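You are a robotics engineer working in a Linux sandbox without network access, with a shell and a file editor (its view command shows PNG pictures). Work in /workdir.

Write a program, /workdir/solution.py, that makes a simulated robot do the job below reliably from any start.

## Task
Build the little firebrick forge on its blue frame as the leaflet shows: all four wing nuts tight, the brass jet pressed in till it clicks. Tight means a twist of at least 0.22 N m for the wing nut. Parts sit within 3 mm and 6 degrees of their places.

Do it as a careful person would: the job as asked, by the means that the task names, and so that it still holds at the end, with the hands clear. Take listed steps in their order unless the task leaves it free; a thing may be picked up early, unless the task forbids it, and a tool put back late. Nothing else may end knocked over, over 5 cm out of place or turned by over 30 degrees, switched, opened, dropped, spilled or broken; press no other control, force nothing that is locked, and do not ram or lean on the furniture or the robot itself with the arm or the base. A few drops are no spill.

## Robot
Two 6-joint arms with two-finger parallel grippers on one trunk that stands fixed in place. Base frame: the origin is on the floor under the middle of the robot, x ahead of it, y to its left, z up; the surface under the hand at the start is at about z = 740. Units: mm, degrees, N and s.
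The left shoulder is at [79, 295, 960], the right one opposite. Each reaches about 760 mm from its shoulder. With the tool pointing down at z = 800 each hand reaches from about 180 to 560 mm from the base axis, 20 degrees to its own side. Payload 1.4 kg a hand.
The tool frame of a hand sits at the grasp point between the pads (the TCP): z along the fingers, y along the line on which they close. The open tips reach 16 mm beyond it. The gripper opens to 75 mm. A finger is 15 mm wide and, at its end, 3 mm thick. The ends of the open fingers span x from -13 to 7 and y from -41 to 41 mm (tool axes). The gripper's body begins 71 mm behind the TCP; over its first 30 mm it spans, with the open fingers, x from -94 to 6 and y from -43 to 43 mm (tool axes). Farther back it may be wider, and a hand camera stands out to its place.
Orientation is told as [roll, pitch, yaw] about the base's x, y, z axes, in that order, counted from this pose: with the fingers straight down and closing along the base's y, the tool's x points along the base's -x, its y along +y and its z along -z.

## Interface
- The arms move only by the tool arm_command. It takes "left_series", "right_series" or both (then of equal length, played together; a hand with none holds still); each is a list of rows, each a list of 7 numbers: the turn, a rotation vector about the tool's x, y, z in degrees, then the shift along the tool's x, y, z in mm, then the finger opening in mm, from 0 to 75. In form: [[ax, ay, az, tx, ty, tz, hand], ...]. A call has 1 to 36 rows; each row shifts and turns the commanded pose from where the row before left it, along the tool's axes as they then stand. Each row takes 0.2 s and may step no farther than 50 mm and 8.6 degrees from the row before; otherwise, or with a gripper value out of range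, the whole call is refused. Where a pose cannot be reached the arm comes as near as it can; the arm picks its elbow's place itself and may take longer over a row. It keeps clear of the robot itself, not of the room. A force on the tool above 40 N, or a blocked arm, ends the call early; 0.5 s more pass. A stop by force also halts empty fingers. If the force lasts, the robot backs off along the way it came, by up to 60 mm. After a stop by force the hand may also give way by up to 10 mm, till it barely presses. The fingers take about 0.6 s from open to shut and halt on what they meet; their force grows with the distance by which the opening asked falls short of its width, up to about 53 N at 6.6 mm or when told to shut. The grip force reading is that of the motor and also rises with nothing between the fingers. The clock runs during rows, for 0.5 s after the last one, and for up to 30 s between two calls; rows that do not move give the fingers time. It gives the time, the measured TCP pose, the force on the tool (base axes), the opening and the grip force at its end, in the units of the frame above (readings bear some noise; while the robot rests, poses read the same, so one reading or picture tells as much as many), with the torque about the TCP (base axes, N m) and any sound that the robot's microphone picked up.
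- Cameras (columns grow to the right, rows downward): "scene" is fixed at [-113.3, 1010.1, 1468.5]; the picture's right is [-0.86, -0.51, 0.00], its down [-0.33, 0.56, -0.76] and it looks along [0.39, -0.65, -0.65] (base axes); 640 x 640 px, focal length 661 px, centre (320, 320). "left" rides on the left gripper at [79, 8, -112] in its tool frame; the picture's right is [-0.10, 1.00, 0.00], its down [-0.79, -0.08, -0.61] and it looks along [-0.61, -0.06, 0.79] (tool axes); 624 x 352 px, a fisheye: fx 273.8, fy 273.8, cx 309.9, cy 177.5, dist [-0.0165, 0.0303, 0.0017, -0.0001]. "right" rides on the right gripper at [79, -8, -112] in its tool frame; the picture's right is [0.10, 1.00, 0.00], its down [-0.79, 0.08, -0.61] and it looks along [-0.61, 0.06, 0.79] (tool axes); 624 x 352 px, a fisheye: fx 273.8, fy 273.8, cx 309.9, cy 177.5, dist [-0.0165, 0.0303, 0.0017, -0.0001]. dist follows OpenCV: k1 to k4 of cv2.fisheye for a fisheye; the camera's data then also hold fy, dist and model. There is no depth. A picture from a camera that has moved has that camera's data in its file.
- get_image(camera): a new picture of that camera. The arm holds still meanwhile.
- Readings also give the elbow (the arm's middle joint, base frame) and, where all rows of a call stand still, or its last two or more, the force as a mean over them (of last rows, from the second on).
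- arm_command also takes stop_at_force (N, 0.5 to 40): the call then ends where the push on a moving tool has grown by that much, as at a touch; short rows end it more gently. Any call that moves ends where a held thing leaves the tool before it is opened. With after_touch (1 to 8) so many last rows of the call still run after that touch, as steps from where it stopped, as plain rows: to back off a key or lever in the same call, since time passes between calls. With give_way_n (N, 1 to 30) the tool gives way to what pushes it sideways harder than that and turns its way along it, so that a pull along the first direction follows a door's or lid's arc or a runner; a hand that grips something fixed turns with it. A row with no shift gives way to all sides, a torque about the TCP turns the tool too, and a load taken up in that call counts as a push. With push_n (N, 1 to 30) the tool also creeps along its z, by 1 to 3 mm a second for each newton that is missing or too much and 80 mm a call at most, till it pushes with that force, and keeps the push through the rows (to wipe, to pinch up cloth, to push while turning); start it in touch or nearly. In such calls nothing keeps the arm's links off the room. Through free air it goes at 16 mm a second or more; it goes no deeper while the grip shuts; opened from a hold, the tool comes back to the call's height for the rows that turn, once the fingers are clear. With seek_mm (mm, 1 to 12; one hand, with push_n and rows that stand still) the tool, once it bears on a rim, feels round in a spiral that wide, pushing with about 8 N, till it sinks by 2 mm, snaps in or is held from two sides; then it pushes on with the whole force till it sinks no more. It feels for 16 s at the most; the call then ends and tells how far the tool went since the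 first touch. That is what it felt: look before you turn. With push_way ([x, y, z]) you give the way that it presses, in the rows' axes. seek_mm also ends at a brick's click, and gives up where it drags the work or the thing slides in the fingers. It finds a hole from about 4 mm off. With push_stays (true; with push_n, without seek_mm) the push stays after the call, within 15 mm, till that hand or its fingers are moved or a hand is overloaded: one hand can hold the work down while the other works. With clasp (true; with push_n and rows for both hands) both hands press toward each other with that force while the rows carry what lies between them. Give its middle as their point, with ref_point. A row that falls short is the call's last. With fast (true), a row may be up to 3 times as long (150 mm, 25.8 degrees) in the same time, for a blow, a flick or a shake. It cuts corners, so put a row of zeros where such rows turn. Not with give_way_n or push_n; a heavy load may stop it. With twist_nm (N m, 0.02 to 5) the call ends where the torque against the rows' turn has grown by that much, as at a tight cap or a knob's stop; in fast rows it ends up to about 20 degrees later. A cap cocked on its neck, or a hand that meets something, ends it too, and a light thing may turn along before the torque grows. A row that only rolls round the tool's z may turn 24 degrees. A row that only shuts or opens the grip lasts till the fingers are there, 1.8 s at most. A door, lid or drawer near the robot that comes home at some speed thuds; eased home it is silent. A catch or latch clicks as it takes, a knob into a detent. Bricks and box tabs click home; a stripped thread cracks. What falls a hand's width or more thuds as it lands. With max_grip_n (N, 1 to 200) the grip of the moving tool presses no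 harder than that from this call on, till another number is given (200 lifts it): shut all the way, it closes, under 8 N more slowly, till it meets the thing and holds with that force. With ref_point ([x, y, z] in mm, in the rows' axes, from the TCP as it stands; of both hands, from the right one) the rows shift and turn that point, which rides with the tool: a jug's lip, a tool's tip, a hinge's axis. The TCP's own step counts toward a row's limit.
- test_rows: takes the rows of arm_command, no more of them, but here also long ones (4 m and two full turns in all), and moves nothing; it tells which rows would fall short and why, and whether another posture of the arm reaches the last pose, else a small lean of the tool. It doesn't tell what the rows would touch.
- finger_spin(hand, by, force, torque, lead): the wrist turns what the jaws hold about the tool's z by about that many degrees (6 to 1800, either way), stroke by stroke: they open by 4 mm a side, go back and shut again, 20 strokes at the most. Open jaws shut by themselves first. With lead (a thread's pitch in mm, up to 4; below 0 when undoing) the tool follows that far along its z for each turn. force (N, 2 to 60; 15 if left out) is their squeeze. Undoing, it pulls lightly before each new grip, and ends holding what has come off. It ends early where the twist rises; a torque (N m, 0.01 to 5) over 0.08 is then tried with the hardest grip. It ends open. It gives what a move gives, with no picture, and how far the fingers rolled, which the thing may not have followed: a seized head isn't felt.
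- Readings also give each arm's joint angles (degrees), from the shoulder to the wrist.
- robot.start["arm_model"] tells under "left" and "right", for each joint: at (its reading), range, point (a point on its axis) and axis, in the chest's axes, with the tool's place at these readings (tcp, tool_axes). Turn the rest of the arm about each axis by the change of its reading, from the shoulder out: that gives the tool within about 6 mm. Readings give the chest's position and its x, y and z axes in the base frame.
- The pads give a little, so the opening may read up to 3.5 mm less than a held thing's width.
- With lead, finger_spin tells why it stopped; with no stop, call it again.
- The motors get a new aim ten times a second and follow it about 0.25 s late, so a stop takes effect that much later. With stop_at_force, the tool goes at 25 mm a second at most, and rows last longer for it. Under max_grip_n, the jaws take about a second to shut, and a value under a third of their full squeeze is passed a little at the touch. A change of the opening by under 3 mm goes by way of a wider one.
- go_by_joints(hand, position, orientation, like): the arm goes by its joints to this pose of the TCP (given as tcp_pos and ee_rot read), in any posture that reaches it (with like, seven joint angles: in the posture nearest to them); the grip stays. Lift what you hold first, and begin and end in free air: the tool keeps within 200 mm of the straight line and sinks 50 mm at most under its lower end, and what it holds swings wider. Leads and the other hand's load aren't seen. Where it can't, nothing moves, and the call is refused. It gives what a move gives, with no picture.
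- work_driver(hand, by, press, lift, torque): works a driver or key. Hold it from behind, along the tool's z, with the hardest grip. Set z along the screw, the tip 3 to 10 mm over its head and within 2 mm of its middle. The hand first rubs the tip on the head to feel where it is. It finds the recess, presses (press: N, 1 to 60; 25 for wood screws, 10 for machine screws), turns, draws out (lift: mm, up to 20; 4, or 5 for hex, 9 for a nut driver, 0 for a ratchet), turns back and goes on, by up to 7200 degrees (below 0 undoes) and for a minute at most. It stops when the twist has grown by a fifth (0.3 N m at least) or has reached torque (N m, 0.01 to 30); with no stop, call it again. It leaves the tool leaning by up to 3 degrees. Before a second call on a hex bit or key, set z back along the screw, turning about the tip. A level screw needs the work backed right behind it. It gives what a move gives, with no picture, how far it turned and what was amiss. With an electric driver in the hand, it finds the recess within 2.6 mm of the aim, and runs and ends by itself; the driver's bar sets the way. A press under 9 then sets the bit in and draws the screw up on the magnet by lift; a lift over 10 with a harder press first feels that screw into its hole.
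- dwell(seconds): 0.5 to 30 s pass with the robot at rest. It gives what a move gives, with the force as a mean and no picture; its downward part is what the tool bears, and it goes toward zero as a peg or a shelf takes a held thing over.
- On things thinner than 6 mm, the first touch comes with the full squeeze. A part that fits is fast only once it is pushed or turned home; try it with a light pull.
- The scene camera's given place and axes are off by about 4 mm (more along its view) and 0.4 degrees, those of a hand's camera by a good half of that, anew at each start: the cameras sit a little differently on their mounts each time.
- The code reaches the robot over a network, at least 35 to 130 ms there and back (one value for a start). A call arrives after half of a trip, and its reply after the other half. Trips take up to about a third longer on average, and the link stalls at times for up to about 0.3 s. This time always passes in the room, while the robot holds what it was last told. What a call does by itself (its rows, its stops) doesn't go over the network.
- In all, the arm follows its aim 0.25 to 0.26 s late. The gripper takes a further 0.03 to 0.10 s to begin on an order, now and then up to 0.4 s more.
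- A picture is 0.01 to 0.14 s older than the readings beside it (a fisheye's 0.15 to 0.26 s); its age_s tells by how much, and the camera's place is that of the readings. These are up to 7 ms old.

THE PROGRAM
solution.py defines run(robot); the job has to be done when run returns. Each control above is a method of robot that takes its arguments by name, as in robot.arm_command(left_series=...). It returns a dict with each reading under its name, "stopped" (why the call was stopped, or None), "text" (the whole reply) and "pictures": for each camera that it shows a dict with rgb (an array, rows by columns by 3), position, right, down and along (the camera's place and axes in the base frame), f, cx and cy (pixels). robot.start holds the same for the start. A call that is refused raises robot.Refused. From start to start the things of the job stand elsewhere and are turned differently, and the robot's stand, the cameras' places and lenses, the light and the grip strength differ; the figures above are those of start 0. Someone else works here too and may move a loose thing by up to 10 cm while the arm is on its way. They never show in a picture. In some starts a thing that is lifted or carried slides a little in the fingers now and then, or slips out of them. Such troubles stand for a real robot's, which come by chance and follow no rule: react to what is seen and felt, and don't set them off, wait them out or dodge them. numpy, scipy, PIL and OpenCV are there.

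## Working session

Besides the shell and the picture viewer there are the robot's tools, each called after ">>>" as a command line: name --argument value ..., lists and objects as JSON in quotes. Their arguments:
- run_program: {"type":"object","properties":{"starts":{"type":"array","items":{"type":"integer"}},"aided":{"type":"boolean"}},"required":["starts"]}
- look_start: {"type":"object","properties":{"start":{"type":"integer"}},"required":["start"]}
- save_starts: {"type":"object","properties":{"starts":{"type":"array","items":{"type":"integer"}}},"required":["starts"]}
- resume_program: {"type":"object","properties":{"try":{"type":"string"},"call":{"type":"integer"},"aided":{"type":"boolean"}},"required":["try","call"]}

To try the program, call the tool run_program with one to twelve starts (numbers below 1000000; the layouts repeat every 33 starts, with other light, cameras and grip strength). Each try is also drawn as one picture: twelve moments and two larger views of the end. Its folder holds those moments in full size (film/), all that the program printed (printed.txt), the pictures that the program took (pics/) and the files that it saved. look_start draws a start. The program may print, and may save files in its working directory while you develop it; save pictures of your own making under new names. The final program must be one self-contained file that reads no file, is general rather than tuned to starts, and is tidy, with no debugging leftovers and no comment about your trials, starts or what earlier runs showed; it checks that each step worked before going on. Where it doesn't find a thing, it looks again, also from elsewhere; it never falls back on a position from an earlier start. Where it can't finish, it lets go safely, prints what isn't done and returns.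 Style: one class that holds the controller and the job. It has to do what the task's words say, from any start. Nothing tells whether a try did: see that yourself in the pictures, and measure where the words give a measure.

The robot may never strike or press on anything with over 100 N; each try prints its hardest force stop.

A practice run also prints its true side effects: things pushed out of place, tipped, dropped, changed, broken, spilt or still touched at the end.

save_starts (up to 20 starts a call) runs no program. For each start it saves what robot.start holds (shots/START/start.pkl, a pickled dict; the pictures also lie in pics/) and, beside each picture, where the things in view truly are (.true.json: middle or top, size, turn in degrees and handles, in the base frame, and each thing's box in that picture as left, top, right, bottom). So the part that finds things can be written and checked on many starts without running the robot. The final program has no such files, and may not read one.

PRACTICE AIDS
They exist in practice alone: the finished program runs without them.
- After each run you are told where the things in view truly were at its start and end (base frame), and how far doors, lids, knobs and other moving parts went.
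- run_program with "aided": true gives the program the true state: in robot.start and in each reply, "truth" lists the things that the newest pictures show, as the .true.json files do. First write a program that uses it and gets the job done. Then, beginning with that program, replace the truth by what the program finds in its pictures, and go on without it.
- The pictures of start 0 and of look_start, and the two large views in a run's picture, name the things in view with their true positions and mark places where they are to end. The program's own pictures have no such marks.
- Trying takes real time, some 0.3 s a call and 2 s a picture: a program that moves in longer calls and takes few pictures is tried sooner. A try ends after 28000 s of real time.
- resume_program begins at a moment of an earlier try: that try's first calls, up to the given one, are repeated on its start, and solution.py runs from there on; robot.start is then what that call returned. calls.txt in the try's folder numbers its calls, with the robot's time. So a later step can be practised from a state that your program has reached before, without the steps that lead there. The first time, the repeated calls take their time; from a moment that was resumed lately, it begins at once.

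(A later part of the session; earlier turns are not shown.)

```bash
cd /workdir && cat src/j_job.py
```

```text
    # ------------------------------------------------------------ the job

    def cramped(self, site):
        """The parts that would be hard to get at once the forge stands at this site."""
        return [thing for thing in self.loose()
                if abs(self.where(thing)[1, 3] - site[1, 3]) < 300
                and not self.graspable(thing, but=self.things, more=[(FORGE, site)])]

    def prepare_site(self):
        """Clears a site that both hands reach, and takes the frame there."""
        self.empty_hands()
        sweep = self.choose_site()
        room = [(SITE, pose) for pose in sweep]
        self.trace('SITE', sweep[-1][:2, 3], heading(sweep[-1]), [t.kind for t in self.touching(room, margin=9)])
        for thing in self.loose():
            if thing.kind != 'pipe' and self.top(thing) > TABLE_Z + SHAPES[thing.kind].high[2] + 5:
                self.park(thing, room[::3])
        off, spin = self.misfit(self.frame, sweep[-1])
        if norm(off) > 15 or abs(spin[2]) > 12:
            waiting = sorted({*self.touching(room, margin=9), *self.cramped(sweep[-1])},
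                             key=lambda thing: (-SHAPES[thing.kind].high[2], thing.slots[0]))
            for alone in (True, False):
                waiting = [thing for thing in waiting if not self.park(thing, room[::3], alone=alone)]
            if not self.touching(room):
                self.move_frame(sweep[-1])
            elif self.whim < 5:
                raise Setback('the site is not clear')
        for thing in self.cramped(self.where(self.frame)):
            self.park(thing)
        self.places = places(1 if self.where(self.frame)[0, 1] > 0 else -1)

    def move_frame(self, site):
        """Carries the frame to the site by two opposite studs."""
        tools, rise = self.stud_holds(site), shift(z=HOLDS['stud'].rise)
        self.checkpoint('frame')
        for arm, go in zip(self.arms, (self.reach, lambda arm, goal: self.travel({arm: goal}))):
            arm.grip = 36
            go(arm, rise @ self.where(self.frame) @ tools[arm])
            if not self.observe(arm, self.frame, NUDGE):
                self.frame.misses += 2
                raise Setback('the frame is not where it was')
        self.carry(tools, self.where(self.frame), 0)
        for arm in self.arms:
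            self.settle(arm, self.where(self.frame) @ tools[arm], 1.5, height=3, twist=3)
            arm.grip = 0
        self.play({arm: [arm.q + arm.lag] for arm in self.arms})
        self.trace('  grip', [arm.opening for arm in self.arms])
        start = self.where(self.frame)
        for goal, up, share in ((start, 14, .5), (site, 14, .5), (site, -2, .4), (site, 0, 0)):
            if min(arm.opening for arm in self.arms) < 4:
                break
            self.carry(tools, shift(7, 0, up) @ goal, share)
        holder = max(self.arms, key=lambda arm: arm.opening)
        end = holder.tool @ inverse(tools[holder])
        self.put(self.frame, shift(*end[:2, 3], TABLE_Z) @ turn('z', heading(end)), 3 * SHOVE)
        for arm in self.arms:
            arm.grip, arm.burden = 36, 0.
        self.play({arm: [arm.q] * 3 for arm in self.arms})
        self.play({arm: self.straight_rows(arm, rise @ arm.tool) for arm in self.arms})
        if not all([self.observe(arm, self.frame, NUDGE) for arm in self.arms]):
            self.frame.misses += 2
        self.trace('  frame off', *self.misfit(self.frame, site))
        if self.frame.misses > 1 or norm(self.misfit(self.frame, site)[0]) > 20:
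            raise Setback('the frame did not get to its place')

    def carry(self, tools, pose, share):
        """Moves both hands to their holds on the frame at this pose, bearing a share of it."""
        count = max(len(line(arm.tool, pose @ tools[arm], 12.)) for arm in self.arms) + 3
        for arm in self.arms:
            arm.burden = share * SHAPES['frame'].weight
        self.play({arm: self.straight_rows(arm, pose @ tools[arm], 30., count) for arm in self.arms})
        self.trace('  carry', *[(arm.tool - pose @ tools[arm])[:3, 3] for arm in self.arms], [arm.opening for arm in self.arms])

    def support(self, kind):
        """The thing that a part of this kind is built onto."""
        return self.of_kind(RESTS_ON.get(kind, 'frame'))[0]

    def target(self, place, offset=(0, 0, 0)):
        """Where the part of a place is to be set down, shifted in the frame's axes."""
        beside = [self.stray(brick)[1] for brick in self.layer(place)[-1:] if place.gap]
        pose = self.where(self.frame) @ shift(*offset) @ shift(y=place.gap + sum(beside)) @ place.pose
        if place.kind in RESTS_ON:
            below = self.support(place.kind)
            pose[:3, 3] = apply(self.where(below), SHAPES[below.kind].high * EZ) - place.depth * EZ
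        return pose

    def stray(self, part):
        """How far a built part is off its place, in the frame's axes."""
        return (inverse(self.where(self.frame)) @ self.where(part) - self.built[part].pose)[:3, 3]

    def layer(self, place):
        return [part for part in self.built if self.built[part].pose[2, 3] == place.pose[2, 3]]

    def jog(self, kind):
        """Allows for the loose parts under a burner part having been jogged."""
        while kind in RESTS_ON:
            below, kind = self.support(kind), RESTS_ON[kind]
            below.doubt = NUDGE.copy() if kind == 'bored' else WOBBLE.copy()

    def peck(self, arm, place, aim, heights, force):
        """Lowers the held part at an aim in the frame's axes, and tells how far off it ends."""
        self.jog(place.kind)
        self.sink(arm, self.where(self.frame) @ aim, heights, force)
        off, spin = self.misfit(arm.held, self.target(place))
        self.trace('  peck', heights[-1], (inverse(place.pose) @ aim)[:2, 3], '->', off, spin, self.strain(arm), 'ray', unit((self.where(arm.held) - self.views[-1].camera)[:3, 3]) @ self.target(place)[:3, :3])
        return off, spin

    def seat(self, arm, place):
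        """Lowers the held part onto its place, aiming anew for as long as it lands beside it."""
        middle = inverse(self.where(self.frame)) @ self.target(place)
        trim, yaw, half, wild = np.zeros(2), 0., SHAPES[place.kind].high[0], 0
        sight = unit((inverse(self.target(place)) @ self.camera(arm)[0])[:2, 3])
        for attempt in range(36):
            probe = bool(place.depth) * .3 * attempt ** .5 * turn('z', 137.5 * attempt)[:2, 0]
            probe += 1.5 * (probe @ sight) * sight * (half < 30)
            aim = middle @ shift(*(trim + probe)) @ turn('z', yaw)
            off, spin = self.peck(arm, place, aim, [place.depth + 6, place.depth - 3], 1.5)
            trim = np.clip(trim - .6 * (off[:2] - probe), -6, 6)
            yaw = np.clip(yaw - .6 * spin[2], -2, 2)
            if 1.5 < off[2] < place.depth - 2 and norm(off[:2]) < 4.5:
                if place.kind == 'short':
                    aim = middle @ shift(*.3 * trim) @ turn('z', yaw)
                off, spin = self.peck(arm, place, aim, [-2], 3)
            ends = np.abs(off) + half * DEG * np.abs(spin[[0, 2, 1]]) * (0, .6, 1)
            near = (norm(off[:2]) < 4.5 if place.kind in ('nut', 'jet')
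                    else all(ends[:2] < place.slack + attempt / 12))
            if self.clicked or near and ends[2] < min(.6 * place.depth or 4.5, 4.5):
                return
            wild += norm(off[:2]) > 12 or norm(spin[:2]) > 8
            if wild > 3:
                break
        raise Setback(f'the {place.kind} does not go into its place')

    def centre(self, arm, place):
        """Uses the play of a burner part in its socket to bring it over the frame's middle."""
        trim = np.zeros(2)
        for gain in (.2, .6, .6, .6, .6):
            off = (inverse(self.where(self.frame)) @ self.where(arm.held))[:2, 3]
            if norm(off) < 1:
                return
            trim = np.clip(trim - gain * off, -3, 3)
            self.peck(arm, place, shift(*trim) @ place.pose, [4, -1], 1.5)

    def click_in(self, arm, place):
        """Presses the jet in till it snaps, gripping it higher in case the fingers are in the way."""
        jet = arm.held
        for force in (5, 7, 10, 13):
            if force == 7 and not self.clicked:
                self.relax(arm)
                self.attach(jet, self.support('jet'))
                self.grip(arm, 28)
                self.glide(arm, shift(z=3) @ arm.tool)
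                self.grip(arm, 0)
                self.attach(jet, arm)
            aim = inverse(self.where(self.frame)) @ self.target(place)
            if not self.clicked:
                self.peck(arm, place, aim, [-1], force)
        if not self.clicked:
            self.clicked = self.holds_fast(arm)
            self.peck(arm, place, aim, [4, -1], 3)
        if not self.clicked:
            raise Setback('the jet does not click')

    def holds_fast(self, arm):
        """Pulls lightly at the jet, and tells whether the bell comes along or holds it back."""
        bell, height = self.support('jet'), arm.tool[2, 3]
        seated = bell.pose
        self.lift(arm, 9, 6.)
        rise = arm.tool[2, 3] - height
        bell.pose = seated @ shift(z=rise / 2)
        self.observe(arm, bell, spread(1.5, 4, 2, 1))
        came = (bell.pose - seated)[2, 3]
        self.trace('PULL', rise, came, bell.fit and bell.fit.met)
        bell.pose = seated
        return came > .4 * rise or rise < 5

    def fit(self, place):
        """Fetches the part for a place and puts it there."""
        way = course(*place.entry @ self.where(self.frame)[:3, :3].T)
        arm = self.fetch(place.kind, self.target(place), way)
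        part, self.clicked = arm.held, False
        self.jog(place.kind)
        self.bring(arm, self.target(place), way)
        self.checkpoint('held ' + place.kind)
        for corner in place.entry[::-1] if len(place.entry) > 1 else ():
            self.hover(arm, self.target(place, corner), 0, 2.5, 4)
        self.seat(arm, place)
        if place.kind in ('nozzle', 'pipe'):
            self.centre(arm, place)
        if place.kind == 'jet':
            self.click_in(arm, place)
        self.release(arm, self.support(place.kind))
        self.jog(place.kind)
        for brick in self.layer(place) if place.kind in BRICKS else ():
            brick.doubt += NUDGE
        self.observe(arm)
        off, spin = self.misfit(part, self.target(place))
        self.trace('PUT', place.kind, off, spin, part.fit and part.fit.met)
        if not self.clicked and (abs(off[2]) > 4.5 or norm(spin[:2]) > 8):
            raise Setback(f'the {place.kind} did not stay in its place')
        self.level(part, self.target(place)[2, 3])
        if place.kind == 'bar':
            self.put(part, place.pose, spread(.5, .1, .1, .4), self.frame)
            for brick in self.of_kind(*BRICKS):
                brick.freedom = np.r_[brick.kind == 'bored', brick.kind == 'short', np.zeros(4)].clip(.1)
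        self.built[part] = place

    def push(self, brick, axis):
        """Pushes a brick home along an axis of the frame with the back of a finger, if it can."""
        hold, wall = HOLDS['push'], brick.kind == 'long'
        half, top = SHAPES[brick.kind].high[[axis - wall, 2]]
        sign, length = -np.sign(self.stray(brick)[axis]), abs(self.stray(brick)[axis])
        inward = sign * self.where(self.frame)[:3, axis]
        row = sorted(self.layer(self.built[brick]), key=lambda other: sign * other.pose[1, 3])
        row = row[row.index(brick):] if axis and not wall else [brick]
        way = course(-(length + 7) * inward, -(length + 7) * inward + hold.rise * EZ)
        end = (shift(*(length - half - 5) * inward + top * EZ) @ self.where(self.frame)
               @ shift(*brick.pose[:3, 3]) @ turn('z', 90 - 90 * axis) @ hold.headings)
        wanted = np.abs(apply(hold.poses, FINGERTIP[None])[:, 0, 0]) < (14 if wall else 34)
        plans = []
        for arm in self.arms:
            merit, tools = self.options(arm, hold, end, way, 0, row, wanted)
            merit += 2 * hold.merits - norm((arm.tool - end[0])[:3, 3]) / 100
            plans.append((merit.max(), arm, tools[merit.argmax()]))
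        merit, arm, tool = max(plans, key=lambda plan: plan[0])
        self.trace('PUSH', brick.kind, axis, sign * length, arm.hand, merit, 'tilt %.0f' % (180 - lean(tool)), self.posture(arm, tool)[0])
        if merit == -np.inf:
            return False
        start, arm.grip = shift(*-(length + 7) * inward) @ tool, 0
        self.reach(arm, way[-1] @ tool)
        self.observe(arm)
        self.glide(arm, start)
        self.settle(arm, start, 2, height=1.5, twist=1)
        self.shove(arm, row, half, axis, sign, shift(*5 * inward) @ start)
        self.glide(arm, shift(*-7 * inward) @ arm.tool, 6.)
        self.lift(arm, hold.rise)
        self.observe(arm, brick, NUDGE)
        self.trace('  row', *[self.stray(brick)[:2] for brick in row])
        return True

    def shove(self, arm, row, half, axis, sign, goal):
        """Edges the finger on, in steps that shrink as the row's first brick nears its place."""
        axes = self.where(self.frame)[:3, :3]
        inward, height, force = sign * axes[:, axis], goal[2, 3], 0.
        here, there = self.posture(arm, np.array([goal, shift(*10 * inward) @ goal]))[0]
        lead = .9 * np.clip(there - here, -FRICTION, FRICTION)
        for _ in range(18):
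            order = (self.order(arm, self.posture(arm, goal)[0]) + lead
                     + self.thrust(arm, goal[:3, 3], force * inward))
            self.play({arm: np.linspace(arm.q + arm.lag, order, 4)[1:]})
            front = sign * apply(inverse(self.where(self.frame)), arm.tool[:3, 3])[axis] + 4.3
            moving = 0
            for brick in row:
                driven = front + half - sign * brick.pose[axis, 3]
                brick.pose = shift(*sign * max(driven, 0) * np.eye(3)[axis]) @ brick.pose
                brick.doubt += NUDGE * (driven > -4)
                moving += driven > -2 and sign * self.stray(brick)[axis] < -3
                front = sign * brick.pose[axis, 3] + half - .5
            self.observe(arm)
            miss = -self.stray(row[0])
            self.trace('  pushed', (arm.tool - goal)[:3, 3] @ axes, '%.1f' % (arm.tool[2, 3] - height), *[self.stray(brick)[:2] for brick in row], wrap(heading(row[0].pose), 180))
            if sign * miss[axis] < .6 or norm((goal - arm.tool)[:3, 3]) > 20:
                return
            step = np.r_[np.clip(.4 * miss[:2], -.8, .8), .5 * (height - arm.tool[2, 3])]
            step[axis] = sign * np.clip(.6 * sign * miss[axis] - 1.5 * (not force),
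                                        .8 * bool(force), 4.5)
            goal, force = shift(*axes @ step) @ goal, max(moving, force, 1)

    def tidy(self, last):
        """Pushes the bricks of a layer home, and takes the last one up again if it is still off."""
        place = self.built[last]
        axes = {'flat': (1,) if place.depth else (0, 1), 'bored': (0, 1), 'long': (1,), 'short': ()}
        for limit in np.arange(1.4, 2.3, .15) + {'long': .4, 'short': .7}.get(last.kind, 0):
            faults = sorted(((abs(self.stray(brick)[axis]), brick, axis) for brick in self.layer(place)
                             for axis in axes[brick.kind]), key=lambda fault: -fault[0])
            if not any(self.push(brick, axis) for size, brick, axis in faults if size > limit):
                break
        off = self.stray(last)[:2] * (1.4 if last.kind == 'long' else 1, 1)
        if norm(off) > min(2.3 + self.whim / 5, 2.8) and self.graspable(last):
            self.built.pop(last)
            raise Setback(f'the {last.kind} brick has to be set again')

    def wing_stroke(self, nut):
        """The hand that turns a nut best, and its poses through a stroke, in the frame's axes."""
        hold, plans = HOLDS['wings'], []
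        tools = (shift(*self.built[nut].pose[:2, 3], BAR_TOP) @ hold.headings)[:, None] @ hold.poses
        poses = self.where(self.frame) @ tools.reshape(-1, 4, 4)
        for arm in self.arms:
            low, high = (self.merits(arm, poses, way, hold.width, self.obstacles(arm, [nut], False),
                                     leeway=3).reshape(len(tools), -1)
                         for way in (course(4 * EZ), hold.way))
            for count in (25, 23, 21, 19, 17):
                spans = (np.arange(len(tools))[:, None] - np.arange(count)) % len(tools)
                merit = low[spans].min(1) + .1 * high[spans[:, count // 2]] + 3 * hold.merits + count
                first, tilt = np.unravel_index(merit.argmax(), merit.shape)
                plans.append((merit.max(), arm, tools[spans[first], tilt]))
        merit, arm, stroke = max(plans, key=lambda plan: plan[0])
        self.trace('TURN', arm.hand, merit, len(stroke), 'tilt %.0f' % (180 - lean(stroke[0])), *self.posture(arm, self.where(self.frame) @ stroke[[0, -1]])[0])
        if merit == -np.inf:
            raise Setback('no room to turn the nut')
        return arm, stroke

    def swing(self, arm, stroke, last, force=0., **options):
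        """Turns the hand on to a pose of a stroke, pressing down on the way. Tells where it got."""
        poses = self.where(self.frame) @ stroke
        first = (poses[:, :3, 1] @ arm.tool[:3, 1]).argmax()
        steps = np.r_[first, np.linspace(first, last, abs(last - first) + 1).round()].astype(int)
        path, tip = self.posture(arm, poses[steps])[0], apply(poses[0], FINGERTIP)
        orders = [self.order(arm, q) + joint_torques(arm.base, q, tip, -push * EZ) / STIFFNESS
                  for q, push in zip(path, np.minimum(np.abs(last - steps), force))]
        orders += .8 * np.clip(3 * np.gradient(path, axis=0), -FRICTION, FRICTION)
        if self.play({arm: eased(orders, 50, swing=24 if 'fast' in options else 8.2)}, **options):
            return last
        return min((poses[:, :3, 1] @ arm.tool[:3, 1]).argmax(), last - 1)

    def twist(self, arm):
        """The tightening torque about the upright, told by how far the last joint gives."""
        return self.strain(arm)[5] * STIFFNESS[5] / arm.tool[2, 2]

    def turn_nut(self, arm, nut, stroke, steps, torque):
        """Turns a nut on its thread by so many steps of a stroke. Tells whether it took the torque.

        The closing fingers turn a free nut their way; any other is gripped just ahead of its wings.
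        """
        end, free, misses, start = len(stroke) - 1, False, 0, heading(stroke[0] @ DOWN)
        step, held = wrap(heading(stroke[1] @ DOWN) - start), True
        for _ in range(34):
            high, twist = nut.pose[2, 3] > BAR_TOP + 5.5 and step < 0, 0.
            first = round((heading(nut.pose) - start) / step + 1.5) % 24
            first = at = 0 if free or first > end - 2 else first
            self.swing(arm, stroke, first, fast=True)
            self.check_command(arm)
            if not held:
                self.settle(arm, self.where(self.frame) @ stroke[first], 2, twist=4)
            self.grip(arm, 0, max_grip_n=20)
            if arm.opening > 11:
                at = self.swing(arm, stroke, min(first + steps, end), 3 * high,
                                twist_nm=.2 if step < 0 else 2, max_grip_n=20 if free else 200)
                twist = self.twist(arm)
                self.trace('  stroke', first, at, arm.opening, self.strain(arm), twist, apply(inverse(self.where(self.frame) @ stroke[at]) @ arm.tool, FINGERTIP) - FINGERTIP)
            while at < min(first + steps, end) and arm.opening > 11:
                at = self.swing(arm, stroke, at + 1, max_grip_n=200)
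                twist = self.twist(arm)
                self.trace('  tighten', at, arm.opening, self.strain(arm), twist, self.reply[arm.hand + '_torque'][2])
                if not TIGHT / 2 < twist < torque:
                    break
            held = arm.opening > 11
            free = held and at == end and twist < TIGHT / 2
            steps -= (at - first) * (held and not high)
            if not free:
                self.relax(arm)
            self.grip(arm, HOLDS['wings'].width, max_grip_n=200)
            seen = (high or not free or steps <= 0) and self.sight_nut(arm, nut)
            misses = 0 if held else misses + (not seen)
            if misses > 3:
                self.built.pop(nut).done = False
                self.lose(nut)
                raise Setback('the nut is not on its stud')
            if held and twist >= torque or steps <= 0:
                nut.twist = twist
                return held and twist >= torque
        raise Setback('the nut does not get tight')

    def screw_down(self, nut, steps, torque):
        """Runs a wing nut down its stud, and tells by what angle its wings have come round.

        A nut that is to seat with less than the full torque is eased off again.
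        """
        hold, (arm, stroke) = HOLDS['wings'], self.wing_stroke(nut)
        middle = len(stroke) // 2
        self.checkpoint('screw')
        arm.grip = hold.width
        self.reach(arm, shift(z=hold.rise) @ self.where(self.frame) @ stroke[middle])
        self.observe(arm)
        self.glide(arm, self.where(self.frame) @ stroke[middle])
        self.sight_nut(arm, nut)
        before = heading(nut.pose)
        stuck = self.turn_nut(arm, nut, stroke, steps, torque)
        jammed = stuck and nut.pose[2, 3] > BAR_TOP + 3
        if jammed or stuck and torque < TIGHT:
            self.turn_nut(arm, nut, stroke[::-1], 18, TIGHT)
        self.swing(arm, stroke, middle)
        self.lift(arm, hold.rise)
        if jammed:
            raise Setback('the nut jams on its way down')
        return wrap(before - heading(nut.pose), 180)

    def sight_nut(self, arm, nut):
        """Sees how far down its stud a nut has got, and how its wings stand. Gives the fit."""
        self.things.remove(nut)
        self.observe(arm)
        self.things.append(nut)
        poses = (shift(*self.built[nut].pose[:2, 3], BAR_TOP + np.array([[0], [3], [6]]))
                 @ turn('z', np.arange(0, 180, 22.5))).reshape(-1, 4, 4)
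        self.put(nut, poses[0], PICTURE_NOISE, self.frame)
        fit = self.best_fit(self.views[-1], nut, poses, spread(.4, 1, .5, 10), .55, self.remember())
        self.trace('  nut', nut.pose[:3, 3], fit and fit.met)
        return fit

    def build(self, place):
        if place not in self.built.values():
            self.fit(place)
        part = next(part for part in self.built if self.built[part] is place)
        if place.kind in BRICKS and place not in self.places[:2]:
            self.tidy(part)
        while place.turns:
            which, steps, torque = place.turns[0]
            nut = self.layer(place)[which]
            give = self.screw_down(nut, steps, torque)
            self.trace('GAVE', which, give, nut in self.tightened)
            place.turns = [] if nut in self.tightened and abs(give) < 20 else place.turns[1:]
            self.tightened += [nut] * (torque == TIGHT)
        place.done = True
        self.trace('DONE', place.kind, self.stray(part))

    def lose(self, thing):
        """Gives up what is known of a thing's place, so that it will be searched for."""
        self.hints.setdefault(thing.kind, []).append(apply(self.where(thing), SHAPES[thing.kind].centre))
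        self.things.remove(thing)

    def find_lost(self):
        """Looks after the things that were missed in the pictures, and searches for those gone."""
        for thing in list(self.things):
            if thing.misses > 1 and thing not in self.built and thing.kind != 'leaflet':
                self.trace('LOST', thing.kind, thing.misses, self.where(thing)[:3, 3])
                if self.look_over(thing) or thing is self.frame and self.built:
                    thing.misses = 0
                else:
                    self.lose(thing)
        for kind in SHAPES:
            if kind != 'rest':
                self.search(kind)
        self.frame = self.of_kind('frame')[0]

    def back_off(self):
        """Takes both hands into free air after a setback."""
        for arm in self.arms:
            arm.burden, arm.aim = 0., forward(arm.base, arm.q)
            self.anchor(arm)
            if not arm.held:
                self.grip(arm, arm.opening + 10 * (arm.grip < arm.opening - 1.3), max_grip_n=200)
            load = arm.held and (SHAPES[arm.held.kind], arm.held.pose)
            room = self.clearance(arm, arm.tool[None], arm.opening, self.obstacles(arm), load, 40.)[0]
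            with suppress(Setback, self.robot.Refused):
                if room < 35:
                    self.lift(arm, 35)
                self.check_grip(arm)
            self.observe(arm, arm.held, SLIP)

    def next_step(self):
        """The name of the first step that is still to do, and the step; or None."""
        if not self.surveyed:
            return 'finding the parts', self.survey
        if not self.places:
            return 'setting the frame up', self.prepare_site
        for number, place in enumerate(self.places, 1):
            if not place.done:
                return f'part {number}, {place.kind}', lambda: self.build(place)
        if not self.reviewed:
            return 'the last check', self.review
        return None

    def review(self):
        """Looks the forge over, and pushes the loose brick under the burner home if need be."""
        bored = self.support('nozzle')
        for side in (1, -1):
            self.jog('jet')
            self.look_at(apply(self.where(bored), np.array([50. * side, 0, 34])), 20)
        for limit in (1.4, 1.8, 2.2):
            if abs(self.stray(bored)[0]) > limit:
                self.push(bored, 0)
        self.reviewed = True

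    def work(self):
        """Does one step after another, each up to eight times."""
        setbacks = {}
        while self.next_step():
            name, step = self.next_step()
            self.checkpoint(name)
            self.whim = setbacks.get(name, 0)
            try:
                if self.whim and self.whim % 2 == 0:
                    self.empty_hands()
                if self.surveyed:
                    self.find_lost()
                step()
            except (Setback, self.robot.Refused) as trouble:
                print(f'{name}: {trouble}')
                self.trace('SETBACK', name, trouble)
                setbacks[name] = self.whim + 1
                self.back_off()
                if setbacks[name] == 8:
                    return

    def finish(self):
        """Puts down what is held, takes the hands clear and tells what is not done."""
        for action, arm in itertools.product((self.put_aside, self.let_down, self.go_home), self.arms):
            try:
                if arm.held or action == self.go_home:
                    action(arm)
            except (Setback, self.robot.Refused) as trouble:
                print(f'clearing the {arm.hand} hand: {trouble}')
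        for part in self.built:
            self.trace('END', part.kind, self.stray(part), lean(self.where(part)), part.misses)
            off = norm(self.stray(part)[:2])
            if off > 3.5 and part.kind in BRICKS and part.fit and part.fit.count > 100:
                print(f'Not done: a {part.kind} seems to sit {off:.0f} mm off its place.')
        if self.next_step():
            print(f'Not done: {self.next_step()[0]}, and all after it.')
        else:
            offsets = ', '.join(f'{norm(self.stray(part)[:2]):.1f}' for part in self.built
                                if part.kind in BRICKS)
            twists = ', '.join(f'{nut.twist:.2f}' for nut in self.of_kind('nut'))
            print(f'The forge is built: the bricks are seen {offsets} mm off their places, '
                  f'the nuts took {twists} N m, and the jet is home.')
```

```bash
cd /workdir && cat src/e_filter.py src/f_find.py
```

```text
# ---------------------------------------------------------------- the robot and its job

# An arm's errors: joint offsets, joint give under load, shift and lean of its foot, shift and
# turn of its camera, and the joints' play at the moment.
OFFSET, GIVE, FOOT, MOUNT, PLAY = (slice(6 * k, 6 * k + 6) for k in range(5))
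USUAL_ERRORS = np.r_[0, .5, 0, 0, 0, 0, 0, .04, .03, .48, .97, .9,
                     0, 0, 2, .1 * DEG, -.95 * DEG, 0, np.zeros(12)]
ERROR_SPREAD = np.r_[.45, .45, .55, 2.4, 1.3, 3, 0, .02, .04, .1, .15, .2,
                     3, 3, 3, .15 * DEG, .35 * DEG, 0, 1.6, 1.6, 2.5, [.25 * DEG] * 3,
                     .1, .05, .05, .06, .08, .08]
ERROR_CAUSES = np.diag(ERROR_SPREAD)
ERROR_CAUSES[[12, 13], [3, 4]] = ERROR_SPREAD[3:5] * (4.2, -1.5)
TRAIL = np.array([.55, 0, 0, .05, .22, .2])     # share of a joint's lag that its link adds


def spread(across, up, tilt, yaw):
    """Covariance of a pose, from its spreads in mm and degrees."""
    return np.diag(np.square([across, across, up, tilt * DEG, tilt * DEG, yaw * DEG]))


PICTURE_NOISE = spread(.08, .08, .04, .04)
SHOVE, NUDGE, WOBBLE = spread(3, .05, .03, 3), spread(1, .02, .01, 1), spread(.6, .1, 1, 1)
SLIP = np.diag(np.square([4, .3, 4, 2 * DEG, 8 * DEG, 2 * DEG]))

# Where the left and the right hand look from: bearing, reach, tilt and roll.
SURVEY = [((0, 215, 0, 0), (0, 215, 0, 0)), ((-50, 250, 0, 0), (-4, 330, 4, -70)),
          ((-38, 410, 11, -20), (-4, 440, 15, -50)), ((-12, 440, 15, 50), (8, 440, 15, 45)),
          ((25, 410, 11, 20), (40, 410, 11, 20)), ((50, 260, 0, 0), (50, 250, 0, 0)),
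          ((8, 330, 4, 80), (14, 330, 4, -85))]


class Setback(Exception):
    """A step did not work out."""


class ForgeBuilder:
    """Controls both arms, keeps track of all parts and builds the forge."""

    def __init__(self, robot):
        self.robot = robot
        self.things, self.views, self.built, self.tightened, self.clicked = [], [], {}, [], False
        self.surveyed, self.places, self.reviewed, self.hints = False, [], False, {}
        self.dice, self.whim = np.random.default_rng(0), 0.
        self.table = Record(front=300., back=850., left=550.,
                            right=min(-450., robot.start['right_tcp_pos'][1] - 70))
        kinds = [kind for kind in COUNTS for _ in range(COUNTS[kind])]
        self.kit = [Record(kind=kind, slots=60 + 6 * k + np.arange(6)) for k, kind in enumerate(kinds)]
        self.covariance = np.pad(np.kron(np.eye(2), ERROR_CAUSES @ ERROR_CAUSES.T), (0, 6 * len(kinds)))
        self.arms = []
        for k, hand in enumerate(HANDS):
            points = robot.start['arm_model'][hand]['point']
            base = np.round(robot.start['chest position']) + (*points[0][:2], points[1][2])
            self.arms.append(Record(
                kind='arm', hand=hand, side=1 - 2 * k, base=base, errors=USUAL_ERRORS.copy(),
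                slots=np.arange(30) + 30 * k, held=None, q=None, wood=None, burden=0.))
        for arm in self.arms:
            arm.aim = self.read_pose(robot.start, arm)
            arm.grip = min(robot.start[arm.hand + '_opening'], 75)
        self.take_readings(robot.start)

    # ------------------------------------------------------------ the filter

    @staticmethod
    def read_pose(reply, arm):
        roll, pitch, yaw = reply[arm.hand + '_ee_rot']
        return (shift(*reply[arm.hand + '_tcp_pos'])
                @ turn('z', yaw) @ turn('y', pitch) @ turn('x', roll) @ DOWN)

    def take_readings(self, reply):
        self.reply = reply
        for arm in self.arms:
            s = arm.side
            q = np.delete(reply[arm.hand + '_joint angles'], 2) * (-s, 1, 1, 1, s, s)
            q[4] -= 90 * s
            weights = np.repeat([.03 / .12, .03 / (.06 * DEG)], 3)
            J = jacobian(arm.base, q) * weights[:, None]
            rest = step_between(forward(arm.base, q), self.read_pose(reply, arm)) * weights
            q += np.linalg.solve(J.T @ J + np.eye(6), J.T @ rest)
            if arm.q is not None:
                self.forget_play(arm, np.abs(q - arm.q))
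            arm.q, arm.opening = q, reply[arm.hand + '_opening']
            arm.lag = backward(arm.base, arm.aim)[0] - q
            self.refresh(arm)

    def forget_play(self, arm, travel):
        """The farther a joint has moved, the less is known of its play."""
        kept, slots = np.exp(-travel / .3), arm.slots[PLAY]
        arm.errors[PLAY] *= kept
        self.covariance[slots] *= kept[:, None]
        self.covariance[:, slots] *= kept
        self.covariance[slots, slots] += (1 - kept ** 2) * ERROR_SPREAD[PLAY] ** 2

    @staticmethod
    def load_torques(arm, q):
        centre, weight = FINGERTIP, arm.burden
        if arm.held:
            form = SHAPES[arm.held.kind]
            centre, weight = apply(arm.held.pose, form.centre), form.weight + arm.burden
        return joint_torques(arm.base, q, apply(forward(arm.base, q), centre), -weight * EZ)

    def strain(self, arm):
        """How far the joints trail their command because of friction or of a touch."""
        return arm.lag + self.load_torques(arm, arm.q) / STIFFNESS

    @staticmethod
    def foot(arm):
        return shift(*arm.base) @ motion(arm.errors[FOOT]) @ shift(*-arm.base)

    def refresh(self, arm):
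        """Works out where the tool truly is, and how that depends on the arm's errors."""
        load, strain = self.load_torques(arm, arm.q), self.strain(arm)
        touch = (np.clip(strain, -1.5 * FRICTION, 1.5 * FRICTION) - strain) * STIFFNESS
        torques = own_weight_torques(arm.base, arm.q) + load + touch
        q = (arm.q + arm.errors[OFFSET] + arm.errors[GIVE] * torques + arm.errors[PLAY]
             - TRAIL * np.clip(strain, -FRICTION, FRICTION))
        arm.tool = self.foot(arm) @ forward(arm.base, q)
        J = jacobian(arm.base, q)
        arm.gain = np.hstack([J, J * torques, adjoint(inverse(arm.tool) @ shift(*arm.base)),
                              np.zeros((6, 6)), J])

    def where(self, body):
        """The pose of a thing, or of an arm's tool, in the base frame."""
        if body.kind == 'arm':
            return body.tool
        return self.where(body.parent) @ body.pose if body.parent else body.pose

    def gain(self, body):
        """How a body moves, in its own axes, with each number of the filter."""
        G = np.zeros((6, len(self.covariance)))
        if body is None:
            return G
        G[:, body.slots] = body.gain if body.kind == 'arm' else np.eye(6)
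        if body.kind != 'arm':
            G += adjoint(inverse(body.pose)) @ self.gain(body.parent)
        return G

    def camera(self, arm):
        mount = CAMERA[arm.hand] @ motion(arm.errors[MOUNT])
        G = adjoint(inverse(mount)) @ self.gain(arm)
        G[:, arm.slots[MOUNT]] = np.eye(6)
        return arm.tool @ mount, G

    def learn(self, G, information, pull, noise=PICTURE_NOISE):
        """Takes in a measurement of the motion G x state, given in information form."""
        shared = self.covariance @ G.T
        damping = np.linalg.inv(np.eye(6) + information @ (G @ shared + noise))
        change = shared @ damping @ pull
        self.covariance -= shared @ damping @ information @ shared.T
        self.covariance = (self.covariance + self.covariance.T) / 2
        for arm in self.arms:
            arm.errors += change[arm.slots]
            arm.tool = arm.tool @ motion(arm.gain @ change[arm.slots])
        for thing in self.things:
            thing.pose = thing.pose @ motion(change[thing.slots])

    def add_thing(self, kind, pose, doubt):
        thing = next(thing for thing in self.kit if thing.kind == kind and thing not in self.things)
        thing.fit = None
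        self.things.append(thing)
        self.put(thing, pose, doubt)
        return thing

    def put(self, thing, pose, doubt, parent=None):
        """Forgets where a thing was and takes it to be at this pose on its parent."""
        thing.pose, thing.parent, thing.misses = pose, parent, 0
        thing.doubt, thing.freedom = np.zeros((6, 6)), np.ones(6)
        self.covariance[thing.slots] = self.covariance[:, thing.slots] = 0
        self.unsettle(thing, doubt)

    def unsettle(self, thing, doubt):
        """Adds doubt about a thing: in the tool's axes if it is held, else in the base's."""
        level = shift(*SHAPES[thing.kind].centre)
        level[:3, :3] = self.where(thing)[:3, :3].T
        A = adjoint(inverse(thing.pose) @ shift(z=10) if thing.parent in self.arms else level)
        A = np.diag(thing.freedom) @ A
        self.covariance[np.ix_(thing.slots, thing.slots)] += A @ doubt @ A.T

    def attach(self, thing, parent):
        """From now on the thing moves with the parent: an arm, another thing or None."""
        pose = inverse(self.where(parent)) @ self.where(thing) if parent else self.where(thing)
        G = self.gain(thing) - adjoint(inverse(pose)) @ self.gain(parent)
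        self.covariance[thing.slots] = G @ self.covariance
        self.covariance[:, thing.slots] = self.covariance @ G.T
        thing.pose, thing.parent = pose, parent

    # ------------------------------------------------------------ seeing

    def other(self, arm):
        return self.arms[arm is self.arms[0]]

    @staticmethod
    def hand_bodies(tool, opening):
        return [(PALM, tool)] + [(FINGERS[s], tool @ shift(y=s * opening / 2)) for s in FINGERS]

    def arm_bodies(self, arm):
        """The shapes that an arm is made of, each with its pose."""
        return (self.hand_bodies(arm.tool, arm.opening) + [(CAMERA_ARM, arm.tool)]
                + list(zip(ARM_LINKS, link_poses(arm.base, arm.q)[1:4])))

    def make_view(self, arm, picture):
        """A picture together with the robot's state and the colours as against the table's."""
        camera = self.camera(arm)[0]
        view = Record(arm=arm, rgb=np.ascontiguousarray(picture['rgb']), lens=make_lens(picture),
                      reply=self.reply, aims=[a.aim for a in self.arms])
        self.place_view(view)
        pixels = np.mgrid[:view.lens.size[0]:8, :view.lens.size[1]:8].reshape(2, -1).T
        pixels = pixels[in_picture(view.lens, pixels)]
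        ways = rays(view.lens, pixels)
        spots = ways * ((TABLE_Z - camera[2, 3]) / np.minimum(ways @ camera[2, :3], -.01))[:, None]
        bare = (self.table_margin(apply(camera, spots)) > 0) & ~hidden(spots, self.blockers(view))
        logs = np.log(view.rgb + np.float32(6))
        tones = cv2.blur(logs, (3, 3))[pixels[bare, 1], pixels[bare, 0]]
        if len(tones) > 40 or arm.wood is None:
            warmth = tones[:, 0] - tones[:, 2]
            wood = np.median(tones[warmth >= np.percentile(warmth, 60)], 0)
            for _ in range(3):
                likeness = np.exp(-.5 * norm((tones - wood) @ TONE_AXES / (.25, .04, .06)) ** 2)
                wood = np.average(tones, 0, likeness + 1e-9)
            arm.wood = wood if arm.wood is None else (arm.wood + wood) / 2
        cells = ((logs - np.float32(arm.wood)) @ TONE_AXES - TONE_LOW) / TONE_STEP
        view.tones = (np.rint(cells).clip(0, TONE_CELLS - 1)
                      @ np.float32([TONE_CELLS ** 2, TONE_CELLS, 1])).astype(np.uint16)
        return view

    def place_view(self, view):
        arm = view.arm
        view.camera = self.camera(arm)[0]
        view.robot = ([(*body, 1.) for body in self.hand_bodies(arm.tool, arm.opening)]
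                      + [(*body, 5.) for body in self.arm_bodies(self.other(arm))]
                      + [(TRUNK, np.eye(4), -13.)])

    def table_margin(self, points):
        """How far the points lie inside the table's edges."""
        x, y, table = points[..., 0], points[..., 1], self.table
        return np.min([x - table.front, table.back - x, y - table.right, table.left - y], 0)

    def blockers(self, view, *but):
        """All that can hide something in this view, in the camera's axes."""
        bodies = view.robot + [(SHAPES[t.kind], self.where(t), -.8)
                               for t in self.things if t not in but]
        back = inverse(view.camera)
        return [(form, back @ T, grow) for form, T, grow in bodies]

    def sight_fingers(self, view):
        """Learns from the own fingers how the camera sits on the hand."""
        arm = view.arm
        for side, form in FINGERS.items():
            camera, G = self.camera(arm)
            finger_pose = shift(y=side * arm.opening / 2)
            M = inverse(camera) @ arm.tool @ finger_pose
            G = adjoint(inverse(finger_pose)) @ self.gain(arm) - adjoint(inverse(M)) @ G
            fit = fit_edges(view, form, M, G @ self.covariance @ G.T + 9 * PICTURE_NOISE, [])
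            if fit and fit.met > .5:
                self.learn(G, fit.information, fit.pull, 9 * PICTURE_NOISE)

    def sight(self, view, thing, doubt=0 * SHOVE, enough=.45):
        """Fits a thing in a view and learns from it. Gives the fit, or None if out of sight."""
        self.place_view(view)
        form, M = SHAPES[thing.kind], inverse(view.camera) @ self.where(thing)
        middle, held = apply(M, form.centre), thing.parent in self.arms
        if norm(middle) > 18 * form.radius or middle[2] < -form.radius:
            return None
        G = self.gain(thing) - adjoint(inverse(M)) @ self.camera(view.arm)[1]
        size_doubt = (7 / form.radius) ** 2 if held else .4 / form.radius
        ray = np.r_[inverse(M)[:3, 3] - form.centre, 0, 0, 0] * size_doubt
        before, noise = self.covariance.copy(), PICTURE_NOISE + np.outer(ray, ray)
        self.unsettle(thing, doubt)
        fit = fit_edges(view, form, M, G @ self.covariance @ G.T + noise, self.blockers(view, thing))
        if fit:
            fit.good &= fit.met > enough
        if fit and fit.good and (not held or fit.shown > .4):
            self.learn(G, fit.information, fit.pull, noise)
        else:
            self.covariance = before
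        return fit

    # ------------------------------------------------------------ finding

    def of_kind(self, *kinds):
        return [thing for thing in self.things if thing.kind in kinds]

    def missing(self, *kinds):
        return sum(COUNTS[kind] for kind in kinds) - len(self.of_kind(*kinds))

    def remember(self):
        return (self.covariance.copy(), [arm.errors.copy() for arm in self.arms],
                {thing: thing.pose for thing in self.things})

    def recall(self, memory):
        covariance, errors, poses = memory
        self.covariance, self.things = covariance.copy(), list(poses)
        for thing in poses:
            thing.pose = poses[thing]
        for arm, kept in zip(self.arms, errors):
            arm.errors = kept.copy()
            self.refresh(arm)

    def revisit(self, views):
        """Goes through earlier views, with the arms in the filter as they stood for each."""
        now = Record(reply=self.reply, aims=[arm.aim for arm in self.arms])
        for view in [*views, now]:
            for arm, aim in zip(self.arms, view.aims):
< truncated lines 305-315 >
... SHAPES[thing.kind].radius

        log = []  # dev
        for thing in sorted(self.things, key=rank):
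            held = thing.parent in self.arms
            if held and thing.parent is not view.arm:
                continue
            before = self.remember() if thing.doubt.any() else None
            fit = self.sight(view, thing, thing.doubt + held * SLIP / 50)
            if fit and not fit.good and fit.count > 40:
                fit = self.sight(view, thing, SLIP if held else SHOVE + thing.doubt,
                                 .7 if thing in self.built and not before else .6)
                log.append('~')  # dev
            swung = thing.doubt[0, 0] >= SLIP[0, 0] / 4 if held else before and thing.kind == 'nut'
            if swung and fit and fit.met < .66 and fit.count > 40:
                fit = self.second_guess(view, thing, before, max(fit.met + .08, .64)) or fit
                log.append('?')  # dev
            thing.fit = fit
            if fit and (fit.good or fit.count > 25):
                thing.misses = 0 if fit.good else thing.misses + (fit.filled < .6)
                if before or held or not fit.good or thing.kind == 'frame':  # dev
                    log.append('%s%s %d %.2f %.2f' % (thing.kind, '' if fit.good else '!', fit.count, fit.met, fit.filled))  # dev
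            thing.doubt *= not (held or fit and fit.good)
        self.trace('  see', *log)

    def second_guess(self, view, thing, before, enough):
        """Tries a poorly fitting thing as if it had swung in the fingers or turned on the spot."""
        pose, pad = before[2][thing], shift(z=10)
        if thing.parent in self.arms:
            poses = pad @ turn('y', [-42, -28, -14, 0, 14, 28, 42]) @ inverse(pad) @ pose
            return self.best_fit(view, thing, poses, SLIP / 2, enough, before)
        poses = pose @ turn('z', np.arange(0, 180, 22.5))
        return self.best_fit(view, thing, poses, thing.doubt + spread(0, 0, 0, 10), enough, before)

    def best_fit(self, view, thing, poses, doubt, enough, before):
        """Fits a thing from each of the poses and learns from the best fit, if that is enough."""
        best, kept = None, self.remember()
        for pose in poses:
            self.recall(before)
            thing.pose = pose
            fit = self.sight(view, thing, doubt, enough)
            if fit and fit.good:
                best, kept, enough = fit, self.remember(), fit.met
        self.recall(kept)
        return best

    def put_as_seen(self, view, thing, pose):
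        """Takes a thing to be about where it shows in the view, wherever that truly is."""
        size, tipped_over = SHAPES[thing.kind].radius, lean(pose) > .01
        self.put(thing, pose, spread(60, .05 + tipped_over * size / 20, .03 + 4 * tipped_over,
                                     250 / size + 2))
        camera, G = self.camera(view.arm)
        M = inverse(camera) @ pose
        ray = unit(inverse(M)[:3, 3])
        self.learn(self.gain(thing) - adjoint(inverse(M)) @ G,
                   np.pad(np.eye(3) - np.outer(ray, ray), (0, 3)) / (2 + size / 40) ** 2, np.zeros(6))

    def confirm(self, thing, poses, views, belief=0.):
        """Tries the thing at each of the poses and keeps the one that the views bear out best."""
        before, best, enough = self.remember(), None, .5
        for pose in poses:
            middle, fits = apply(pose, SHAPES[thing.kind].centre), []
            showing = [view for view in views if in_picture(
                view.lens, project(view.lens, apply(inverse(view.camera), middle)))]
            showing.sort(key=lambda view: norm(view.camera[:3, 3] - middle))
            for view in self.revisit(showing[:7]):
                if not fits:
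                    self.put_as_seen(view, thing, pose)
                fits.append(self.sight(view, thing))
            met = ((sum(fit.met * fit.count for fit in fits if fit and fit.good) + 30 * belief)
                   / (sum(fit.count for fit in fits if fit) + 30))
            self.trace('confirm', thing.kind, pose[:2, 3], '%.2f' % met)
            if met > enough:
                best, enough = self.remember(), met
            self.recall(before)
        self.recall(best or before)
        return enough if best else 0

    def mask(self, views, *but):
        for view in views:
            view.free = uncovered(view, [(form, T, grow + 3)
                                         for form, T, grow in self.blockers(view, *but)])

    def top(self, thing):
        """The height of the face of a thing on which another can come to lie."""
        form = SHAPES[thing.kind]
        if thing.kind in ('frame', 'rest'):
            return self.where(thing)[2, 3] + form.solids[0, 2]
        return apply(self.where(thing), form.hull)[:, 2].max()

    def candidates(self, kind, views, points, stance):
        """Poses at which a thing of this kind seems to be, the likeliest first."""
        form = SHAPES[kind]
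        score, yaws = match(views, form, stance, points)
        borne = (self.table_margin(points) >= 8) & (points[..., 2] < TABLE_Z + 5)

        def covered(form, pose, margin):
            level = points * (1, 1, 0) + apply(pose, form.middles[0]) * EZ
            return distance(form.solids[:1], apply(inverse(pose), level)) < margin

        for thing in self.things:
            rise = self.top(thing) - points[0, 0, 2]
            if rise > -5:
                area = covered(SHAPES[thing.kind], self.where(thing), 5)
                score[area] *= rise < 5
                borne |= area
        score *= borne
        while score.max() > .22:
            k = np.unravel_index(score.argmax(), score.shape)
            pose = shift(*points[k]) @ turn('z', yaws[k]) @ stance
            self.trace('candidate', kind, pose[:2, 3], yaws[k], '%.2f' % score.max())
            yield pose, score.max()
            score[covered(form, pose, 18)] = score[k] = 0

    def whole_table(self):
        return grid((self.table.front - 30, self.table.back),
                    (self.table.right, self.table.left + 30))

    def find_frame(self):
        """Finds the frame with each arm in turn, which takes the worst errors out of both."""
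        frame = self.frame = self.add_thing('frame', np.eye(4), 0 * PICTURE_NOISE)
        points, blue = grid((150, 850), (-400, 500)), list(COLOURS).index('blue')
        for arm in self.arms:
            views = sorted((view for view in self.views if view.arm is arm),
                           key=lambda view: -(CHANCES[blue, view.tones] > .97).sum())
            self.mask(views, frame)
            before, tries = self.remember(), []
            for count, wrist in itertools.product((1, 3), (0, 1.2, -1.2, 2.2, -2.2)):
                self.recall(before)
                arm.errors += wrist * ERROR_CAUSES[:, 3]
                placed = list(self.revisit(views[:5]))
                score, yaws = match(placed[:count], SHAPES['frame'], np.eye(4), points)
                k = np.unravel_index(score.argmax(), score.shape)
                poses = shift(*points[k]) @ turn('z', yaws[k] + np.arange(0, 360, 90))
                tries.append((self.confirm(frame, poses, placed), self.remember()))
                if tries[-1][0] > .74:
                    break
            met, best = max(tries, key=lambda found: found[0])
            if not met:
                self.things.remove(frame)
                return False
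            self.recall(best)
        for view in self.revisit(self.views):
            self.sight(view, frame)
        return True

    def find_table(self):
        """Finds the table's front edge, and its right end, where a wall stands."""
        points = grid((100, 650), (-850, 400))[::-1, ::-1]
        self.mask(self.views)
        wood = chart(self.views, 0, points)
        xs, ys = points[:, 0, 0], points[0, :, 1]
        front = end_of_wood(xs[xs < 450], np.percentile(wood[xs < 450][:, ys > -450], 75, 1))
        right = end_of_wood(ys[ys < -300], np.percentile(wood[xs > front][:, ys < -300], 75, 0))
        self.table = Record(front=front, back=front + TABLE_DEPTH,
                            right=right, left=right + TABLE_LENGTH)

    def find_leaflet(self):
        """Finds the sloping board by its rim, which is pale on its inner side only."""
        form, pale = SHAPES['leaflet'], list(COLOURS).index('pale')
        rim = form.edges[::16, :3]
        inward = 12 * unit(np.cross(form.edges[::16, 3:6], 1.7 * EX - EZ))
        x, y, yaw = np.mgrid[480:self.table.back - 150:12, -100:650:12, -10:11:5].reshape(3, -1)
        poses = shift(x, y, TABLE_Z) @ turn('z', yaw)
        score = (chart(self.views, pale, apply(poses, rim + inward))
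                 - .7 * chart(self.views, pale, apply(poses, rim - inward))).mean(1)
        leaflet = self.add_thing('leaflet', poses[score.argmax()], spread(15, .05, .03, 4))
        self.confirm(leaflet, poses[np.argsort(-score)[:3]], self.views)

    def is_bored(self, pose, views):
        spots = apply(pose, grid((-9, 10), (-9, 10)) * (1, 1, 0) + 32 * EZ)
        shades = []
        for view in views:
            local = apply(inverse(view.camera), np.vstack(
                [spots + along * pose[:3, 0] for along in (0, -35, 35)]))
            pixels = project(view.lens, local)
            hole, *beside = sample(view.rgb, pixels).reshape(3, -1).mean(1)
            if sample(view.free, pixels / 4).min() > .5:
                shades.append(hole / np.mean(beside))
        return bool(shades and np.median(shades) < .85)

    def find(self, kind, views, points):
        """Looks in the views for the things of a kind whose places are not known."""
        kinds = ('flat', 'bored') if kind in ('flat', 'bored') else (kind,)
        if not self.missing(*kinds):
            return
        self.mask(views)
        stance = shift(*-SHAPES[kind].centre[:2], 14 * (kind == 'pipe'))
        for pose, score in itertools.islice(self.candidates(kind, views, points, stance),
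                                            self.missing(*kinds) + 4):
            name = kinds[len(kinds) > 1 and self.is_bored(pose, views)]
            if self.missing(name):
                thing = self.add_thing(name, pose, 0 * PICTURE_NOISE)
                if self.confirm(thing, [pose], views, 1.25 * score) < (.68 if kind == 'jet' else .5):
                    self.lose(thing)
            if not self.missing(*kinds):
                break

    def tumble(self, kind, views, pose):
        """The pose near this one, at any height and slant, that a part's colour bears out best."""
        form, count = SHAPES[kind], 600
        inner, poses = .9 * (form.hull - form.centre), pose[None] @ shift(*form.centre)
        near = [t for t in self.things
                if norm((self.where(t) - pose)[:3, 3]) < SHAPES[t.kind].radius + 160]
        for size in np.geomspace(30, 2, 12):
            x, y, z, *spin = self.dice.normal(0, size, (6, count))
            poses = shift(x, y, z) @ poses[np.arange(count) % len(poses)]
            for axis, angle in zip('xyz', spin):
                poses = poses @ turn(axis, .7 * angle)
            points = apply(poses, inner)
            room = np.min([points[..., 2] - TABLE_Z, *(distance(
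                SHAPES[t.kind].solids, apply(inverse(self.where(t)), points)) for t in near)], (0, 2))
            score = chart(views, form.colours[0], points).mean(1) - np.abs(room - 2) / 60
            poses = poses[np.argsort(-score)[:30]]
        same = np.vstack([poses[0] @ turn('x', flip) @ turn('z', np.arange(0, 360, form.period or 2))
                          for flip in (0, 180 * (kind not in ('nozzle', 'bell', 'jet')))])
        likeness = np.max([same[:, 2, :3] @ hold.stance[2, :3] for hold in all_holds(kind)], 0)
        return same[likeness.argmax()] @ shift(*-form.centre)

    def guesses(self, kind, views, points, count, leaning):
        """Poses in which a part may stand, lie or also lean at the likeliest of these points."""
        form, tumbled = SHAPES[kind], [np.zeros(3)]
        for hold in all_holds(kind):
            for pose, _ in itertools.islice(self.candidates(kind, views, points, hold.stance), count):
                if kind == 'flat' and self.missing('bored') and self.is_bored(pose, views):
                    continue
                middle = apply(pose, form.centre)
                yaws = np.arange(0, 360 if lean(pose) else form.period or 1,
                                 45 if form.radius < 45 else 90 if kind == 'frame' else 360)
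                yield from shift(*middle) @ turn('z', yaws) @ shift(*-middle) @ pose
                if leaning and kind != 'nut' and (form.period or norm(tumbled - middle).min() > 20):
                    tumbled.append(middle)
                    yield self.tumble(kind, views, pose)

    def odd_guesses(self, kind, views, spot):
        """Poses in which a part may lean on, or lie on top of, the things around a spot."""
        bearers = [thing for thing in self.of_kind('frame', 'rest', 'bar', *BRICKS)
                   if norm(self.where(thing)[:2, 3] - spot[:2]) < 260]
        self.mask(views, *(thing for thing in bearers
                           if SHAPES[thing.kind].colours[0] != SHAPES[kind].colours[0]))
        yield from self.guesses(kind, views, grid(*spot[:2, None] + (-220, 220)), 1, True)
        while bearers:
            top = self.top(bearers[0])
            level = [thing for thing in bearers if abs(self.top(thing) - top) < 5]
            corners = np.vstack([apply(self.where(t), SHAPES[t.kind].hull) for t in level])[:, :2]
            points = grid(*zip(corners.min(0) - 30, corners.max(0) + 30)) + (top - TABLE_Z) * EZ
            yield from self.guesses(kind, views, points, 1, True)
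            bearers = [thing for thing in bearers if thing not in level]

    def find_fallen(self, kind, views, spot, enough):
        """Looks in the views for a thing around a spot: on the bare table first."""
        self.mask(views)
        poses = list(self.guesses(kind, views, grid(*spot[:2, None] + (-220, 220)), 2, False))
        if kind not in HOLDS:
            return self.adopt(kind, poses, views, enough)
        return (self.adopt(kind, poses, views, max(enough, .66 if kind in ('nut', 'nozzle') else .72))
                or self.adopt(kind, [*poses, *self.odd_guesses(kind, views, spot)], views, enough))

    def adopt(self, kind, poses, views, enough):
        """Takes a missing thing to be at the best of these poses, if enough of its edges are met."""
        before = self.remember()
        thing = self.add_thing(kind, np.eye(4), 0 * PICTURE_NOISE)
        met = self.confirm(thing, poses, views, .5)
        self.trace('FOUND' if met >= enough else 'best', kind, self.where(thing)[:3, 3], lean(self.where(thing)), met, len(poses))
        if met < enough:
            self.recall(before)
            return None
        self.level(thing, TABLE_Z)
        return thing

    def trace(self, *words):
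        pass

    def checkpoint(self, name):
        pass
```

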